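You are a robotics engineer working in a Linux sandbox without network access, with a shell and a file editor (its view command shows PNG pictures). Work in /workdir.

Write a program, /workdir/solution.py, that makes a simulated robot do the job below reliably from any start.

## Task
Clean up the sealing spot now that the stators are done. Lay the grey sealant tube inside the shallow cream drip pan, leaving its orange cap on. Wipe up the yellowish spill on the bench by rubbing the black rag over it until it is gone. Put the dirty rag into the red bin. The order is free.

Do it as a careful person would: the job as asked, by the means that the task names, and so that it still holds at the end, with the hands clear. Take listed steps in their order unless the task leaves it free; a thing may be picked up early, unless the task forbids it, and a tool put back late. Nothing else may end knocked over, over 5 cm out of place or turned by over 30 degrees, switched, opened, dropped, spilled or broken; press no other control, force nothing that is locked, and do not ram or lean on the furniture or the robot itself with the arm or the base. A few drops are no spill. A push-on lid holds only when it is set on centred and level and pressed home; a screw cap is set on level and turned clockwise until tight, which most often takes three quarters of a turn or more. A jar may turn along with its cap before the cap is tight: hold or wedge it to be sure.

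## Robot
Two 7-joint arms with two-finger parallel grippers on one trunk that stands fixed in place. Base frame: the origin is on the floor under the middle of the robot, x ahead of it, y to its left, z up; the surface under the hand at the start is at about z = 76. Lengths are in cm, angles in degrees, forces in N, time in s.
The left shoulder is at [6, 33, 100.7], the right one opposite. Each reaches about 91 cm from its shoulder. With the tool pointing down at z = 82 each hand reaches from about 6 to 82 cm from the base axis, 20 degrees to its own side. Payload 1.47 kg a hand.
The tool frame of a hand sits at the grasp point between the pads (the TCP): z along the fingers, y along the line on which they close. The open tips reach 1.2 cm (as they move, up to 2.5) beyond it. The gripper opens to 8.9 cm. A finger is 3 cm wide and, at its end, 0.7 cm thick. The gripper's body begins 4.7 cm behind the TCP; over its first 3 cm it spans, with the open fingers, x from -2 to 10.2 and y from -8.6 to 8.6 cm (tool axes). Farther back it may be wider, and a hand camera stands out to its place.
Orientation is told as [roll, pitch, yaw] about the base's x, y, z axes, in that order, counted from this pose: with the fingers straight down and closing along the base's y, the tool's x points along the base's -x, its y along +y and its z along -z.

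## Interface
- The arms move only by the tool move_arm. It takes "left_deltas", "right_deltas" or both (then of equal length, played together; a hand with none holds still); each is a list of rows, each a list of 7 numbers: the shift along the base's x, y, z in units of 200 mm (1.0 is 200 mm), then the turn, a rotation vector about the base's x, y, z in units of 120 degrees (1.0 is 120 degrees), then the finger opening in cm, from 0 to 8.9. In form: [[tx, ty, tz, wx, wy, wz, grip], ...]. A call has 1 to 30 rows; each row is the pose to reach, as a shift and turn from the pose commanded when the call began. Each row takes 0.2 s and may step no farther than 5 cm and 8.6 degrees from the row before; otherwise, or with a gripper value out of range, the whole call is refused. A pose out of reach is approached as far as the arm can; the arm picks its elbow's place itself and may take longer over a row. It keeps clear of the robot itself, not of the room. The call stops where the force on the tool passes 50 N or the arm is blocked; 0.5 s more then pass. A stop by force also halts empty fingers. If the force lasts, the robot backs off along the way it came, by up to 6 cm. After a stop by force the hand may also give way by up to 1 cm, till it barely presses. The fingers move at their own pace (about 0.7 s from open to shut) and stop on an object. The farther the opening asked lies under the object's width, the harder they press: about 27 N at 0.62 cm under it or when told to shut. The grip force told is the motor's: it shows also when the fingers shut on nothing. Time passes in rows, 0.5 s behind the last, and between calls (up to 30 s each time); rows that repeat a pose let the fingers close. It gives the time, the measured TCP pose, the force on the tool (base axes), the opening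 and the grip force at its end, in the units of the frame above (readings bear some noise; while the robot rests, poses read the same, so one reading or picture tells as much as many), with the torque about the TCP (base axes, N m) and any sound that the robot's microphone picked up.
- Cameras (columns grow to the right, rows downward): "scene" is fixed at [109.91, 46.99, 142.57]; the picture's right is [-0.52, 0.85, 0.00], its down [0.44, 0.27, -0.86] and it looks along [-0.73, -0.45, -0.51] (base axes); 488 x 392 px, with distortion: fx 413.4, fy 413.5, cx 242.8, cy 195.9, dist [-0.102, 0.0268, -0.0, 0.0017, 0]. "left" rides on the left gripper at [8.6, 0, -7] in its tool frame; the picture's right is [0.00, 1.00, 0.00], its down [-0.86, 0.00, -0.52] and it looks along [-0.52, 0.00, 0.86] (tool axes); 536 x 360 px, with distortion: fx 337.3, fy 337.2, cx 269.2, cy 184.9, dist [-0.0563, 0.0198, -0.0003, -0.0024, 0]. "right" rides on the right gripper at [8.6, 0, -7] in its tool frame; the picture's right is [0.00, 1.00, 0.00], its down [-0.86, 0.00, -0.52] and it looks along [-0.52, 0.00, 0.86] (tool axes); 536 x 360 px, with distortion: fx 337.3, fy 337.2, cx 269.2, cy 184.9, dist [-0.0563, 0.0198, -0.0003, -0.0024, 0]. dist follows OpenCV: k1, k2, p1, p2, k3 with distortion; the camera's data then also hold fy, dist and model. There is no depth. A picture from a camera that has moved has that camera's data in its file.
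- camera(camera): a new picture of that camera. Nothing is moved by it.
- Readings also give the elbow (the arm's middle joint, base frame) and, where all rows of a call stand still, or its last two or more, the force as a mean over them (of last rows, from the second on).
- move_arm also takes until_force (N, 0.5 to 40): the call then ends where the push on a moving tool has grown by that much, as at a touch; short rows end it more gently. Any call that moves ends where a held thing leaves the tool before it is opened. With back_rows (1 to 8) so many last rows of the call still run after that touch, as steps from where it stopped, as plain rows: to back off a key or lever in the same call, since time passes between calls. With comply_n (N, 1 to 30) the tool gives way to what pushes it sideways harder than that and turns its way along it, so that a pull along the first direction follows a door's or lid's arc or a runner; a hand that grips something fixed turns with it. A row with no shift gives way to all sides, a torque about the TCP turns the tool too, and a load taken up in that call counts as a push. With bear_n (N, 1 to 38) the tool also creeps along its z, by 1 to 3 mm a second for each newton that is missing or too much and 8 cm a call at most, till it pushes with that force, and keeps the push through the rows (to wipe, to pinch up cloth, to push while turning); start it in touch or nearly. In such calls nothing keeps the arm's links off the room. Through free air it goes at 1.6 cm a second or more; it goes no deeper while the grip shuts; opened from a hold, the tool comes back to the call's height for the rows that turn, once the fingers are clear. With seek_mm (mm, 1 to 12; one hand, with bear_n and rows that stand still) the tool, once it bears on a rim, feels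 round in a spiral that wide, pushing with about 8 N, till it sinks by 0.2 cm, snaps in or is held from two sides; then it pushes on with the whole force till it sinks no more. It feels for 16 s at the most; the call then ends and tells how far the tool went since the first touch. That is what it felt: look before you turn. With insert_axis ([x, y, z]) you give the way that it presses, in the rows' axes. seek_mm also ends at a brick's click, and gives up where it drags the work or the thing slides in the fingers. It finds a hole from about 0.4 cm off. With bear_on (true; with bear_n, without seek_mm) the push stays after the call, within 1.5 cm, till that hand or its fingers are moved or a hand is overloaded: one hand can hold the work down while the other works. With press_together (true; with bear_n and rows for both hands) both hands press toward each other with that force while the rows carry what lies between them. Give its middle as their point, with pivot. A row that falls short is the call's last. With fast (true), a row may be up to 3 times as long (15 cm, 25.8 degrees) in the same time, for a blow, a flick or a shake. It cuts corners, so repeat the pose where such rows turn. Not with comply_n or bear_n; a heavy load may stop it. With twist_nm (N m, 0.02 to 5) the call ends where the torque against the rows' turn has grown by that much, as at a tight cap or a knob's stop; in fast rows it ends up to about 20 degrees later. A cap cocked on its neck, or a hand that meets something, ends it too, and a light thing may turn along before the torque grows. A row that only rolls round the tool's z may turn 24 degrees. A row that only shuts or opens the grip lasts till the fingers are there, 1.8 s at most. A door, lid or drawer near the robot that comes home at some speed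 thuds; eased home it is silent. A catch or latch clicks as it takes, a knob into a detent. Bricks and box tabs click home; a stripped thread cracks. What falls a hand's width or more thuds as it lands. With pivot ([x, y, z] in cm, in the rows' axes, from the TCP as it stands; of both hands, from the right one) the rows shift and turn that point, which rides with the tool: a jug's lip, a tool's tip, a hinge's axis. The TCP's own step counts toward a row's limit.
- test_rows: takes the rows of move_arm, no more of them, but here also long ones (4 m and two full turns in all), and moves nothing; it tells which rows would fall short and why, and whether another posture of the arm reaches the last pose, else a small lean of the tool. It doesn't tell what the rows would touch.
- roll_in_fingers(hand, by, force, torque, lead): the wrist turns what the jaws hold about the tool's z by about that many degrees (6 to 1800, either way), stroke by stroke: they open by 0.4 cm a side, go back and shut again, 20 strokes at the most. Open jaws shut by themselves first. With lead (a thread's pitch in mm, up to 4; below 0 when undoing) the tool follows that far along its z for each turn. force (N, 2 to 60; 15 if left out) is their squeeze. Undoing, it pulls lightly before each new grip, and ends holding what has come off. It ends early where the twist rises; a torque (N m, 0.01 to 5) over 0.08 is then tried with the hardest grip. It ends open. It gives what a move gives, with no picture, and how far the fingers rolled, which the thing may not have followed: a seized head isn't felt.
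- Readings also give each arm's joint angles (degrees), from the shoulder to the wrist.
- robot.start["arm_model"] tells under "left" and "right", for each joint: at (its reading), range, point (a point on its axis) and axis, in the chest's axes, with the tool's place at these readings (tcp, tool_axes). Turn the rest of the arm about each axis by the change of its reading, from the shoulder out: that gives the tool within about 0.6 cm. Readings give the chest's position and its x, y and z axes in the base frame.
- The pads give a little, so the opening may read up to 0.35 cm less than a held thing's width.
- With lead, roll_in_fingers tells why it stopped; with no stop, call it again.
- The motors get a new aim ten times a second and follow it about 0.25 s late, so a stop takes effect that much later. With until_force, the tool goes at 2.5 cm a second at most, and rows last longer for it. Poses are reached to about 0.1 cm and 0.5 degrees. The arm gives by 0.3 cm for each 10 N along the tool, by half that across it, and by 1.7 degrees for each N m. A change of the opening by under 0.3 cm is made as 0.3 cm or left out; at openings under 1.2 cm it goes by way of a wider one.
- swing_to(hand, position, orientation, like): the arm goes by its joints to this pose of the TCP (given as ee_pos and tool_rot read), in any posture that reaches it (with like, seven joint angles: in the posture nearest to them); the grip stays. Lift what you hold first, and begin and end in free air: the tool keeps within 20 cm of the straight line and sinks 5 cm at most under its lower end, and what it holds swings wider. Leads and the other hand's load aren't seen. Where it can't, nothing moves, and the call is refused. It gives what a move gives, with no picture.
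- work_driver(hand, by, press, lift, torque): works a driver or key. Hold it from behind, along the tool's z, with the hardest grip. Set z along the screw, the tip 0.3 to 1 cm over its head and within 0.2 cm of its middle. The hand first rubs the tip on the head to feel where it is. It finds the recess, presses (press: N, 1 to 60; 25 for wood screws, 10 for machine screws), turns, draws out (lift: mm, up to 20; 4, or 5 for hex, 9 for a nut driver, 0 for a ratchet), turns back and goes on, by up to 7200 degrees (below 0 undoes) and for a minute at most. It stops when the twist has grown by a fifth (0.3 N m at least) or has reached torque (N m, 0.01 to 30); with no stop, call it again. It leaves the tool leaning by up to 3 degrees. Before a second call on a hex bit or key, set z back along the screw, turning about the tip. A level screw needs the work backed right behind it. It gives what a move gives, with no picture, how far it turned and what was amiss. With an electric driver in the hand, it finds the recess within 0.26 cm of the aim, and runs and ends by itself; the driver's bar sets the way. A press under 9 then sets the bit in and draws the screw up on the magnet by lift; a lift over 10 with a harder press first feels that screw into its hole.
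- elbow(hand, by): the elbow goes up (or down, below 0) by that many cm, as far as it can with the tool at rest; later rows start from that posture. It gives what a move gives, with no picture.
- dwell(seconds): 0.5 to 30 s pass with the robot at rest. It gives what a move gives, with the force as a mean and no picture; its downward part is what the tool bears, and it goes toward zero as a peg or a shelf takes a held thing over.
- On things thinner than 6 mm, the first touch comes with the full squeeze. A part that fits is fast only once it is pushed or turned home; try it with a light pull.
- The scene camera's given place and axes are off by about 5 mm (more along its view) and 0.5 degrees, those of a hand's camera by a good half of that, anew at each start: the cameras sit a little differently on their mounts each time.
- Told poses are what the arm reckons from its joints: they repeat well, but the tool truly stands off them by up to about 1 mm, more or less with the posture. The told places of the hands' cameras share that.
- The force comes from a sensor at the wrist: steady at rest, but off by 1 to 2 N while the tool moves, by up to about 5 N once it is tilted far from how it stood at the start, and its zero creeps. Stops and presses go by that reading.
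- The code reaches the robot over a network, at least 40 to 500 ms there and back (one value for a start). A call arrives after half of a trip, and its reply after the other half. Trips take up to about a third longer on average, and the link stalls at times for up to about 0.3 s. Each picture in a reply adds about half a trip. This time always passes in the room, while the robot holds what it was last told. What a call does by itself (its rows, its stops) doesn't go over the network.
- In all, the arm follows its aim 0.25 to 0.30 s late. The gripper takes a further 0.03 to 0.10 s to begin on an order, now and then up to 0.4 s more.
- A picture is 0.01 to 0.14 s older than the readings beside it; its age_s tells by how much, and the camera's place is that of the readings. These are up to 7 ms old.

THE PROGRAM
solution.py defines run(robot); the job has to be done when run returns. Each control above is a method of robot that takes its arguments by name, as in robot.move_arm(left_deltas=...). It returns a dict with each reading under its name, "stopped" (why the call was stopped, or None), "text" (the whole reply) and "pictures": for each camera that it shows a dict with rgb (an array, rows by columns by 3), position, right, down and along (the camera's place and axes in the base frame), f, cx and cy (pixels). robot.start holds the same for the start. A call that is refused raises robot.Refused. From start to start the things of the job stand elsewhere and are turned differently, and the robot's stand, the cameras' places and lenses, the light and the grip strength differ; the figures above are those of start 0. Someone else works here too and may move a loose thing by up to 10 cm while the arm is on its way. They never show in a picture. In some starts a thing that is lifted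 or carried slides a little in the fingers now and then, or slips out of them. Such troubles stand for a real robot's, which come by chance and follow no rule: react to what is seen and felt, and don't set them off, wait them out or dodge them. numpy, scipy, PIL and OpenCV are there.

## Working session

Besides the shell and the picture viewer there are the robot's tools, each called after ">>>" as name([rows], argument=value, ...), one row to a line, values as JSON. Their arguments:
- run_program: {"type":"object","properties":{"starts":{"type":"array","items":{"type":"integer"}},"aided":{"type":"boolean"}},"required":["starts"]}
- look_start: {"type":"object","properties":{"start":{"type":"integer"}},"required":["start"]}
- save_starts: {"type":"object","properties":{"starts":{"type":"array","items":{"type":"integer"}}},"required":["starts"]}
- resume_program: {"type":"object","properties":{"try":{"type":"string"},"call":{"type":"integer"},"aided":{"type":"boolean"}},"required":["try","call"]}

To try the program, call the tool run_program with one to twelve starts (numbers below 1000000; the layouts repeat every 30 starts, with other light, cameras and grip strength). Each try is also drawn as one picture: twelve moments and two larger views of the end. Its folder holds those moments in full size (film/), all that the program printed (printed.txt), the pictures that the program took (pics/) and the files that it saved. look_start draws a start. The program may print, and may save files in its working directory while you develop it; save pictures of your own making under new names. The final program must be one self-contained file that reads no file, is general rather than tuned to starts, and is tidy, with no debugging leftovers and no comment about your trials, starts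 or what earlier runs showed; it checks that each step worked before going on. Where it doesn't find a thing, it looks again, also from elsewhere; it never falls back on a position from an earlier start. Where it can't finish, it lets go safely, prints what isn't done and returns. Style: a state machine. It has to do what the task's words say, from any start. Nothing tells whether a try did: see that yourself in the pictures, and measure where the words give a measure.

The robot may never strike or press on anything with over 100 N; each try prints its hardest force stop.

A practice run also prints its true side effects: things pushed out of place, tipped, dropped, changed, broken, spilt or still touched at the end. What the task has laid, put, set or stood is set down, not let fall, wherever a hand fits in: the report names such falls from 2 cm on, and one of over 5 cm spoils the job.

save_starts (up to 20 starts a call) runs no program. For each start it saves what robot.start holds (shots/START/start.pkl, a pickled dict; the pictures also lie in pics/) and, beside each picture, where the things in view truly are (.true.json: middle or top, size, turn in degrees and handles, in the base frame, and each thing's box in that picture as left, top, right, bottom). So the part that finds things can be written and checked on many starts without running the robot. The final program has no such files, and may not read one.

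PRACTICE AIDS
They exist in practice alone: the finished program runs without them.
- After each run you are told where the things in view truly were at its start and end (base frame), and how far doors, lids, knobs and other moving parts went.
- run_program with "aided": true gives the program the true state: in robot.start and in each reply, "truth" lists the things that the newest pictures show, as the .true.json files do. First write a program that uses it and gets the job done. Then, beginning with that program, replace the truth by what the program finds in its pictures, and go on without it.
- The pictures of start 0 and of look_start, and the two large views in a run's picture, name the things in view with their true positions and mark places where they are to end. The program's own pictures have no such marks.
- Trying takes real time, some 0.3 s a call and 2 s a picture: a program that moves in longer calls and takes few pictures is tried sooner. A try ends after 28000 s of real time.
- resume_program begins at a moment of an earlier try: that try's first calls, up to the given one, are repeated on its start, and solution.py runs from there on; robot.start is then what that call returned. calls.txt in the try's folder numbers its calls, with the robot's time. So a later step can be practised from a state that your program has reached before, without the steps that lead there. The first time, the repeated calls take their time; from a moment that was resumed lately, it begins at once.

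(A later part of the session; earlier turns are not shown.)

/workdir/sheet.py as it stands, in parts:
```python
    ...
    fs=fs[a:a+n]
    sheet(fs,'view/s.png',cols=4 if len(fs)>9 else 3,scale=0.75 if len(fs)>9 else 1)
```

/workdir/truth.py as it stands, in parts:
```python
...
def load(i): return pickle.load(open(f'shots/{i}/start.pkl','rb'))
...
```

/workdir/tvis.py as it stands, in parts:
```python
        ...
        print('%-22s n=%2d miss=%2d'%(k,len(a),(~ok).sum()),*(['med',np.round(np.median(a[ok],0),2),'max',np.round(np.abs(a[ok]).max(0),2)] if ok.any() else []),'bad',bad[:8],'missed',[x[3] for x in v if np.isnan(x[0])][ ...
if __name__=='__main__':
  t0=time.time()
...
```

```bash
cd /workdir && ls runs | tail -3 && cut -c1-230 runs/010_start3/log.txt
```

```text
008_start13
008_start3
010_start3
PREPARE tube None pan None rag None bin None spill None pinch None res None clean 0
    1 move_arm l 13  t 4.1 [36.0, 62.0, 110.1] [-35, 0, 0] F [0.1, 0.0, 0.0] w 8.88 0.1 j [81, -83, -51, 78, -44, 131, -167]  
    2 swing_to r 0  t 7.5 [48.2, -11.9, 113.5] [0, 31, -180] F [0.1, 0.2, -0.4] w 8.88 0.1 j [29, -21, 3, 121, -18, 55, 40]  
SEEK_TUBE tube (44.8,-17.9,-2) pan (63.2,-8.8,-88) rag (44.9,1.2,35) bin None spill (55.6,-29.1,-72) pinch None res None clean 0
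    4 test_rows every row is in reach
    5 move_arm r 3  t 10.3 [50.2, -13.4, 107.5] [0, 31, -180] F [-0.1, 0.2, 0.0] w 8.88 0.1 j [27, -19, 2, 129, -20, 44, 40]  
TAKE_TUBE tube (44.7,-18.0,-1) pan (63.1,-9.0,-88) rag (44.9,1.2,35) bin None spill (55.6,-29.1,-72) pinch None res None clean 0
    8 move_arm r 6  t 14.1 [46.2, -18.1, 88.0] [0, 0, 179] F [0.1, 0.4, 0.3] w 6.01 0.0 j [27, -1, -7, 133, 0, 48, 22]  
    10 move_arm r 2  t 16.0 [46.0, -18.1, 82.5] [0, 0, 180] F [0.5, -0.1, -0.1] w 6.01 0.1 j [27, 5, -6, 137, 1, 38, 20]  
    12 move_arm r 1  t 17.6 [45.9, -17.9, 81.8] [0, 0, 179] F [0.0, 0.0, 0.5] w 6.01 0.0 j [27, 6, -6, 137, 1, 36, 21]  
    13 move_arm r 6 {'until_force': 4.0} t 19.7 [45.9, -17.9, 78.8] [0, 0, 179] F [0.2, 0.1, 0.1] w 6.01 0.0 j [27, 10, -6, 138, 2, 31, 20]  
    14 move_arm r 1  t 21.2 [46.0, -17.9, 78.8] [0, 0, 179] F [0.0, 0.3, 0.2] w 2.72 23.4 j [27, 10, -6, 138, 2, 31, 20]  
LAY_TUBE tube (44.4,-17.9,-2) pan (63.1,-9.0,-88) rag (44.9,1.2,35) bin None spill (55.6,-29.1,-72) pinch None res None clean 0
    15 move_arm r 3  t 22.7 [46.0, -17.9, 82.8] [0, 0, 179] F [0.4, 0.0, -0.5] w 2.72 23.2 j [27, 5, -6, 137, 1, 38, 21]  
    17 move_arm r 9  t 26.0 [63.9, -7.8, 82.8] [0, 0, -123] F [0.3, 0.3, -0.6] w 2.72 23.3 j [22, 40, 2, 84, -1, 56, -33]  
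    19 move_arm r 10 {'until_force': 3.0} t 29.4 [63.9, -7.7, 79.2] [0, 0, -123] F [0.1, 0.1, 0.2] w 2.72 22.6 j [22, 43, 2, 85, -2, 52, -32] TOUCH 
    21 move_arm r 3  t 31.7 [63.9, -7.7, 79.2] [0, 0, -123] F [0.0, 0.1, -0.1] w 4.44 0.0 j [22, 43, 2, 85, -2, 52, -32]  
    22 move_arm r 7  t 34.0 [63.9, -7.8, 95.9] [0, 0, -123] F [0.5, 0.1, -0.3] w 4.44 0.1 j [22, 33, 3, 72, -2, 74, -32]  
SEEK_TUBE tube (63.1,-9.0,57) pan (63.1,-9.0,-88) rag (44.9,1.2,35) bin None spill (55.6,-29.1,-72) pinch None res None clean 0
    23 test_rows every row is in reach
    24 move_arm r 10  t 37.2 [59.4, -8.9, 107.7] [0, 31, 180] F [0.0, 0.1, 0.1] w 8.83 0.0 j [31, 1, -3, 109, -20, 44, 40]  
SEEK_SPILL tube (63.4,-9.2,58) pan (63.2,-8.9,-88) rag (44.9,1.2,35) bin None spill (55.6,-29.1,-72) pinch None res None clean 0
    27 test_rows every row is in reach
    28 move_arm r 8  t 41.6 [51.8, -29.1, 95.6] [0, 31, 180] F [0.3, 0.0, -0.1] w 8.83 0.1 j [21, -18, -17, 149, -22, 18, 22]  
SEEK_RAG tube (63.4,-9.2,58) pan (63.2,-8.9,-88) rag (44.9,1.2,35) bin None spill (55.4,-29.2,-74) pinch None res 477 clean 0
    32 test_rows every row is in reach
    33 move_arm r 10  t 46.5 [41.1, 1.2, 101.6] [0, 31, -180] F [0.6, -0.1, -0.1] w 8.83 0.0 j [30, -11, 22, 128, -28, 46, 69]  
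TAKE_RAG tube (63.4,-9.2,58) pan (63.2,-8.9,-88) rag (44.8,1.5,34) bin (43.4,22.6,85) spill (55.4,-29.2,-74) pinch (44.8,1.5,34) res 477 clean 0
    35 move_arm r 9  t 50.0 [44.8, 1.4, 84.0] [0, 0, -146] F [0.4, 0.1, 0.2] w 6.44 0.0 j [29, 19, 14, 115, -6, 46, 12]  
    37 move_arm r 1  t 51.6 [44.9, 1.5, 82.0] [0, 0, -146] F [0.1, 0.3, 0.5] w 6.44 0.0 j [31, 21, 11, 116, -6, 44, 12]  
    38 move_arm r 12 {'until_force': 4.0} t 54.5 [44.9, 1.5, 78.2] [0, 0, -146] F [0.2, 0.0, 1.6] w 6.48 0.3 j [32, 26, 10, 117, -7, 38, 13] TOUCH 
    39 move_arm r 7 {'bear_n': 4.0} t 59.0 [44.9, 1.5, 78.7] [0, 0, -146] F [0.2, 1.0, 3.5] w 0.28 27.5 j [31, 25, 10, 117, -7, 38, 13]  
    40 move_arm r 6  t 61.1 [44.8, 1.4, 88.8] [0, 0, -146] F [0.2, 0.3, -0.1] w 0.28 28.3 j [30, 14, 12, 113, -4, 53, 11]  
WIPE tube (63.4,-9.2,58) pan (63.2,-8.9,-88) rag (44.8,1.5,34) bin (43.4,22.6,85) spill (55.4,-29.2,-74) pinch (44.8,1.5,34) res 477 clean 0
    42 move_arm r 20  t 66.6 [55.5, -29.2, 89.0] [0, 0, -180] F [-0.2, 0.0, 0.3] w 0.28 27.7 j [12, 10, -8, 118, 2, 52, 3]  
    43 move_arm r 3  t 68.1 [55.4, -29.1, 81.5] [0, 0, -180] F [-0.5, 0.2, 0.1] w 0.28 28.1 j [12, 18, -7, 122, 3, 41, 2]  
    44 move_arm r 10 {'until_force': 5.0} t 70.6 [55.5, -29.1, 78.7] [0, 0, -180] F [-0.7, 0.0, 1.9] w 0.28 27.8 j [11, 21, -7, 122, 4, 37, 2] TOUCH 
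    45 move_arm r 30 {'bear_n': 10.0} t 77.5 [55.6, -27.4, 78.6] [0, 0, -180] F [2.9, 0.0, 8.4] w 0.28 27.5 j [12, 21, -6, 122, 3, 36, 4]  
    46 move_arm r 30 {'bear_n': 10.0} t 84.4 [55.3, -30.2, 78.6] [0, 0, -180] F [2.9, 0.5, 7.9] w 0.28 28.1 j [8, 21, -5, 123, 3, 37, 1]  
    47 move_arm r 15 {'bear_n': 10.0} t 88.3 [55.1, -29.4, 78.6] [1, -1, -180] F [-2.7, -1.9, 9.9] w 0.28 27.8 j [9, 21, -5, 123, 2, 37, 3]  
    48 move_arm r 5  t 90.2 [55.0, -29.2, 88.5] [1, -1, -180] F [0.3, 0.2, 0.2] w 0.28 28.0 j [10, 10, -5, 119, 0, 52, 4]  
CHECK_SPILL tube (63.4,-9.2,58) pan (63.2,-8.9,-88) rag (44.8,1.5,34) bin (43.4,22.6,85) spill (55.4,-29.2,-74) pinch (44.8,1.5,34) res 477 clean 0
    49 move_arm r 5  t 92.1 [46.7, -14.2, 93.5] [0, 31, 180] F [-0.1, 0.1, 0.1] w 0.28 27.5 j [13, -16, 14, 150, -28, 21, 52]  
WIPE tube (63.4,-9.2,58) pan (63.2,-8.9,-88) rag (44.8,1.5,34) bin (43.4,22.6,85) spill (55.4,-29.2,-74) pinch (44.8,1.5,34) res 493 clean 0
    52 move_arm r 15  t 97.2 [55.6, -29.3, 89.0] [0, 0, 180] F [0.5, 0.3, 0.4] w 0.28 27.6 j [9, 10, -5, 118, 1, 52, 4]  
    53 move_arm r 4  t 98.9 [55.4, -29.1, 81.5] [0, 0, 180] F [-0.3, -0.1, 0.7] w 0.28 27.7 j [9, 17, -4, 122, 2, 41, 3]  
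    54 move_arm r 9 {'until_force': 5.0} t 101.3 [55.4, -29.1, 78.7] [0, 0, -180] F [0.2, 0.0, 1.8] w 0.28 28.3 j [8, 21, -4, 123, 2, 37, 2] TOUCH 
    55 move_arm r 30 {'bear_n': 10.0} t 108.2 [55.6, -27.1, 78.6] [0, 1, -180] F [2.3, 0.3, 7.7] w 0.28 27.9 j [10, 21, -3, 122, 2, 36, 5]  
    56 move_arm r 30 {'bear_n': 10.0} t 115.0 [55.2, -30.1, 78.6] [0, 0, -180] F [2.9, 0.1, 7.5] w 0.28 27.6 j [6, 20, -3, 123, 2, 36, 2]  
    57 move_arm r 15 {'bear_n': 10.0} t 119.0 [55.2, -29.4, 78.6] [0, 0, -180] F [-2.9, -2.2, 10.7] w 0.28 28.1 j [7, 21, -3, 123, 2, 37, 3]  
    58 move_arm r 5  t 120.8 [55.1, -29.2, 88.6] [0, 0, -180] F [0.3, 0.1, 0.1] w 0.28 27.6 j [7, 10, -3, 119, 1, 52, 4]  
CHECK_SPILL tube (63.4,-9.2,58) pan (63.2,-8.9,-88) rag (44.8,1.5,34) bin (43.4,22.6,85) spill (55.4,-29.2,-74) pinch (44.8,1.5,34) res 493 clean 0
    59 move_arm r 5  t 123.5 [46.8, -14.2, 93.5] [0, 31, -180] F [-0.1, 0.3, -0.1] w 0.28 27.9 j [11, -16, 16, 149, -26, 21, 50]  
WIPE tube (63.4,-9.2,58) pan (63.2,-8.9,-88) rag (44.8,1.5,34) bin (43.4,22.6,85) spill (55.4,-29.2,-74) pinch (44.8,1.5,34) res 0 clean 1
    62 move_arm r 14  t 129.2 [55.4, -29.2, 89.0] [0, 0, -180] F [-0.2, 0.1, 0.1] w 0.28 28.1 j [7, 10, -2, 118, 0, 52, 4]  
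    63 move_arm r 4  t 131.0 [55.4, -29.2, 81.5] [0, 0, 180] F [0.0, 0.0, 0.3] w 0.28 28.1 j [7, 17, -2, 122, 1, 41, 4]  
    64 move_arm r 9 {'until_force': 5.0} t 133.5 [55.5, -29.2, 78.7] [0, 0, 180] F [-0.1, 0.2, 2.1] w 0.28 27.3 j [6, 21, -2, 122, 1, 37, 4] TOUCH 
    65 move_arm r 30 {'bear_n': 10.0} t 140.4 [55.6, -27.9, 78.6] [0, 1, 180] F [3.1, -0.3, 8.1] w 0.28 28.2 j [7, 21, -1, 123, 1, 36, 6]  
    66 move_arm r 30 {'bear_n': 10.0} t 147.3 [55.2, -28.8, 78.6] [0, 0, 180] F [3.0, -0.3, 8.4] w 0.28 27.7 j [6, 21, -1, 123, 1, 36, 5]  
    67 move_arm r 25 {'bear_n': 10.0} t 153.3 [55.2, -29.3, 78.6] [0, 0, 180] F [-2.4, -2.2, 9.4] w 0.28 28.4 j [6, 21, -1, 123, 0, 37, 5]  
    68 move_arm r 5  t 155.2 [55.0, -29.2, 88.4] [0, -1, 180] F [0.0, 0.0, 0.0] w 0.28 27.8 j [6, 10, -1, 119, 0, 52, 5]  
CHECK_SPILL tube (63.4,-9.2,58) pan (63.2,-8.9,-88) rag (44.8,1.5,34) bin (43.4,22.6,85) spill (55.4,-29.2,-74) pinch (44.8,1.5,34) res 0 clean 1
    69 move_arm r 5  t 157.8 [46.9, -14.2, 93.5] [0, 31, -180] F [0.2, 0.0, 0.1] w 0.28 27.5 j [9, -16, 18, 149, -26, 20, 50]  
BIN_RAG tube (63.4,-9.2,58) pan (63.2,-8.9,-88) rag (44.8,1.5,34) bin (43.4,22.6,85) spill (55.4,-29.2,-74) pinch (44.8,1.5,34) res 0 clean 2
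    73 test_rows every row is in reach
    74 move_arm r 1  t 161.8 [46.8, -14.2, 96.0] [0, 31, -180] F [0.5, 0.5, -0.1] w 0.28 28.1 j [12, -19, 16, 148, -22, 25, 46]  
    75 move_arm r 13  t 165.3 [43.4, 22.5, 96.0] [0, 0, -105] F [0.2, -0.1, 0.3] w 0.28 27.9 j [43, 47, 26, 53, -19, 84, -11]  
    78 move_arm r 2  t 167.8 [43.4, 22.6, 92.1] [0, 0, -105] F [-0.2, -0.1, 0.5] w 0.28 28.1 j [42, 47, 26, 60, -20, 77, -10]  
    81 move_arm r 3  t 170.4 [43.4, 22.6, 87.0] [0, 0, -105] F [0.0, 0.3, 0.1] w 0.28 28.2 j [41, 49, 26, 65, -20, 71, -10]  
    84 move_arm r 14 {'until_force': 4.0} t 175.2 [43.4, 22.6, 80.2] [0, 0, -105] F [0.1, 0.0, 0.4] w 0.28 27.8 j [41, 53, 24, 68, -22, 63, -9]  
    87 move_arm r 3  t 178.4 [43.4, 22.6, 80.2] [0, 0, -105] F [0.1, -0.1, 0.1] w 4.48 0.0 j [41, 53, 24, 69, -22, 63, -9]  
    88 move_arm r 7  t 180.9 [43.4, 22.5, 96.0] [0, 0, -105] F [0.4, 0.1, 0.5] w 4.48 0.0 j [44, 48, 25, 52, -18, 84, -12]  
SEEK_RAG tube (63.4,-9.2,58) pan (63.2,-8.9,-88) rag (44.8,1.5,34) bin (43.4,22.6,85) spill (55.4,-29.2,-74) pinch (44.8,1.5,34) res 0 clean 2
REVIEW tube (63.4,-9.2,58) pan (63.2,-8.9,-88) rag (44.7,24.9,78) bin (43.4,22.6,85) spill (55.4,-29.2,-74) pinch (44.8,1.5,34) res 0 clean 2
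    93 move_arm r 15  t 187.9 [51.6, -29.1, 95.6] [0, 31, 180] F [0.0, 0.0, -0.3] w 8.88 0.1 j [1, -18, 4, 150, -6, 17, 11]  
    95 test_rows every row is in reach
    96 move_arm r 8  t 191.3 [59.6, -9.1, 107.6] [0, 31, 180] F [0.2, -0.4, 0.0] w 8.88 0.1 j [4, 1, 24, 109, -21, 44, 40]  
FINISH tube (63.4,-9.2,58) pan (63.3,-9.0,-88) rag (44.7,24.9,78) bin (43.4,22.6,85) spill (55.4,-29.2,-74) pinch (44.8,1.5,34) res 0 clean 2
```

View /workdir/runs/010_start3/film.png

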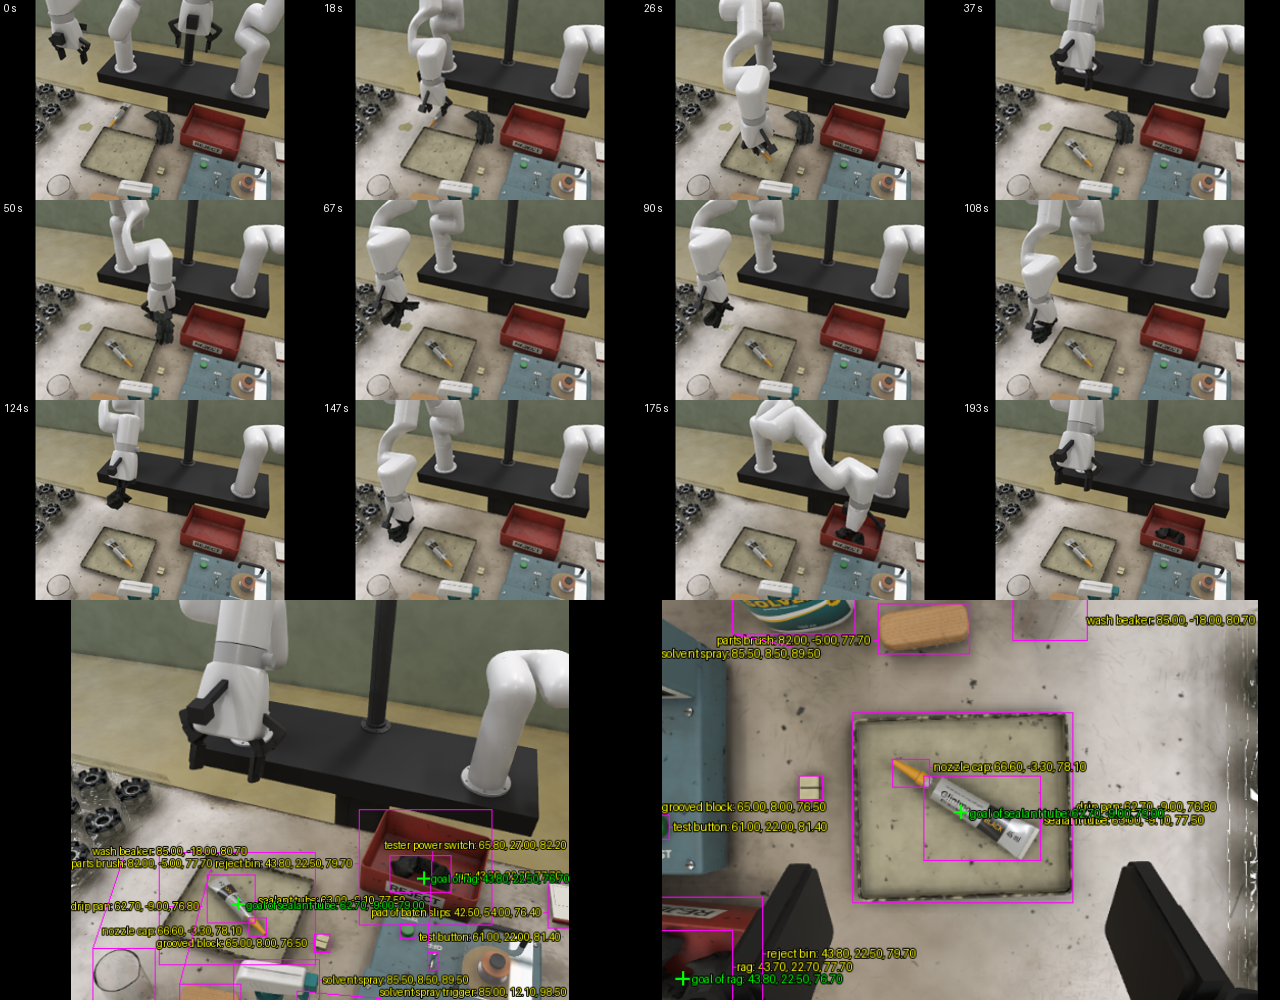

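```bash
cd /workdir && ls -la --time-style=full-iso runs/010_start3 | cut -c30-; ls -la --time-style=full-iso runs/010_start3/pics | grep png | awk '{print $7,$9}' | cut -c1-8,19- | tr '\n' ' '; cat > shots.py <<'E'
import pickle,sys,cv2,numpy as np,glob
def loadshots(d):
    S=pickle.load(open(d+'/shots.pkl','rb'))
    for e in S: e['pic']['rgb']=cv2.imdecode(e['pic']['rgb'],cv2.IMREAD_COLOR)
    return S
def show(items,out='view/s.png',cols=4,scale=0.7):
    ims=[]
    for label,rgb in items:
        im=np.ascontiguousarray(rgb[:,:,::-1]); im=cv2.copyMakeBorder(im,0,max(0,392-im.shape[0]),0,max(0,536-im.shape[1]),cv2.BORDER_CONSTANT)[:392,:536]
        im=cv2.resize(im,None,fx=scale,fy=scale,interpolation=cv2.INTER_AREA)
        cv2.putText(im,label,(4,14),0,0.5,(255,0,255),1); ims.append(im)
    while len(ims)%cols: ims.append(np.zeros_like(ims[0]))
    cv2.imwrite(out,np.vstack([np.hstack(ims[i:i+cols]) for i in range(0,len(ims),cols)]))
if __name__=='__main__':
    d=sys.argv[1]; tags=sys.argv[2].split(','); cams=sys.argv[3].split(',') if len(sys.argv)>3 else ['left','right','scene']
    lo=int(sys.argv[4]) if len(sys.argv)>4 else 0
    show([(f"{e['n']} {e['tag']} {e['cam']}",e['pic']['rgb']) for e in loadshots(d) if (e['tag'] in tags or tags==['all']) and e['cam'] in cams and e['n']>=lo][:16])
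E
python3 shots.py runs/010_start3 seek_spill,take_rag,check_spill,bin_rag,seek_rag,review right
```

```text
 4096 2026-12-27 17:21:35.314944416 +0000 .
 4096 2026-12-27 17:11:11.846972415 +0000 ..
 1824 1970-01-01 00:00:00.000000000 +0000 calls.txt
 4096 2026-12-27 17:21:35.302944416 +0000 film
89768 1970-01-01 00:00:00.000000000 +0000 film.png
 9720 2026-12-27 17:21:23.118944964 +0000 log.txt
 4096 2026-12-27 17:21:22.971920174 +0000 pics
  179 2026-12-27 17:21:23.118944964 +0000 printed.txt
43423 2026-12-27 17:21:23.538944945 +0000 shots.pkl
56917 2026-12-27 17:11:11.852449520 +0000 solution.py
00:00:00 000_left.png 00:00:00 000_right.png 00:00:00 000_scene.png 00:00:00 004_right.png 00:00:00 007_right.png 00:00:00 008_scene.png 00:00:00 010_right.png 00:00:00 012_right.png 00:00:00 019_scene.png 00:00:00 021_scene.png 00:00:00 023_scene.png 00:00:00 029_right.png 00:00:00 030_scene.png 00:00:00 033_right.png 00:00:00 034_left.png 00:00:00 035_right.png 00:00:00 039_right.png 00:00:00 042_right.png 00:00:00 048_scene.png 00:00:00 061_right.png 00:00:00 062_scene.png 00:00:00 075_right.png 00:00:00 076_scene.png 00:00:00 088_right.png 00:00:00 089_left.png 00:00:00 090_right.png 00:00:00 095_left.png 00:00:00 096_right.png 00:00:00 098_left.png 00:00:00 099_right.png 00:00:00 101_left.png 00:00:00 102_right.png 00:00:00 105_left.png 00:00:00 106_right.png 00:00:00 109_left.png 00:00:00 110_right.png 00:00:00 111_left.png 00:00:00 112_right.png 00:00:00 115_right.png 00:00:00 118_right.png 00:00:00 119_scene.png 
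```

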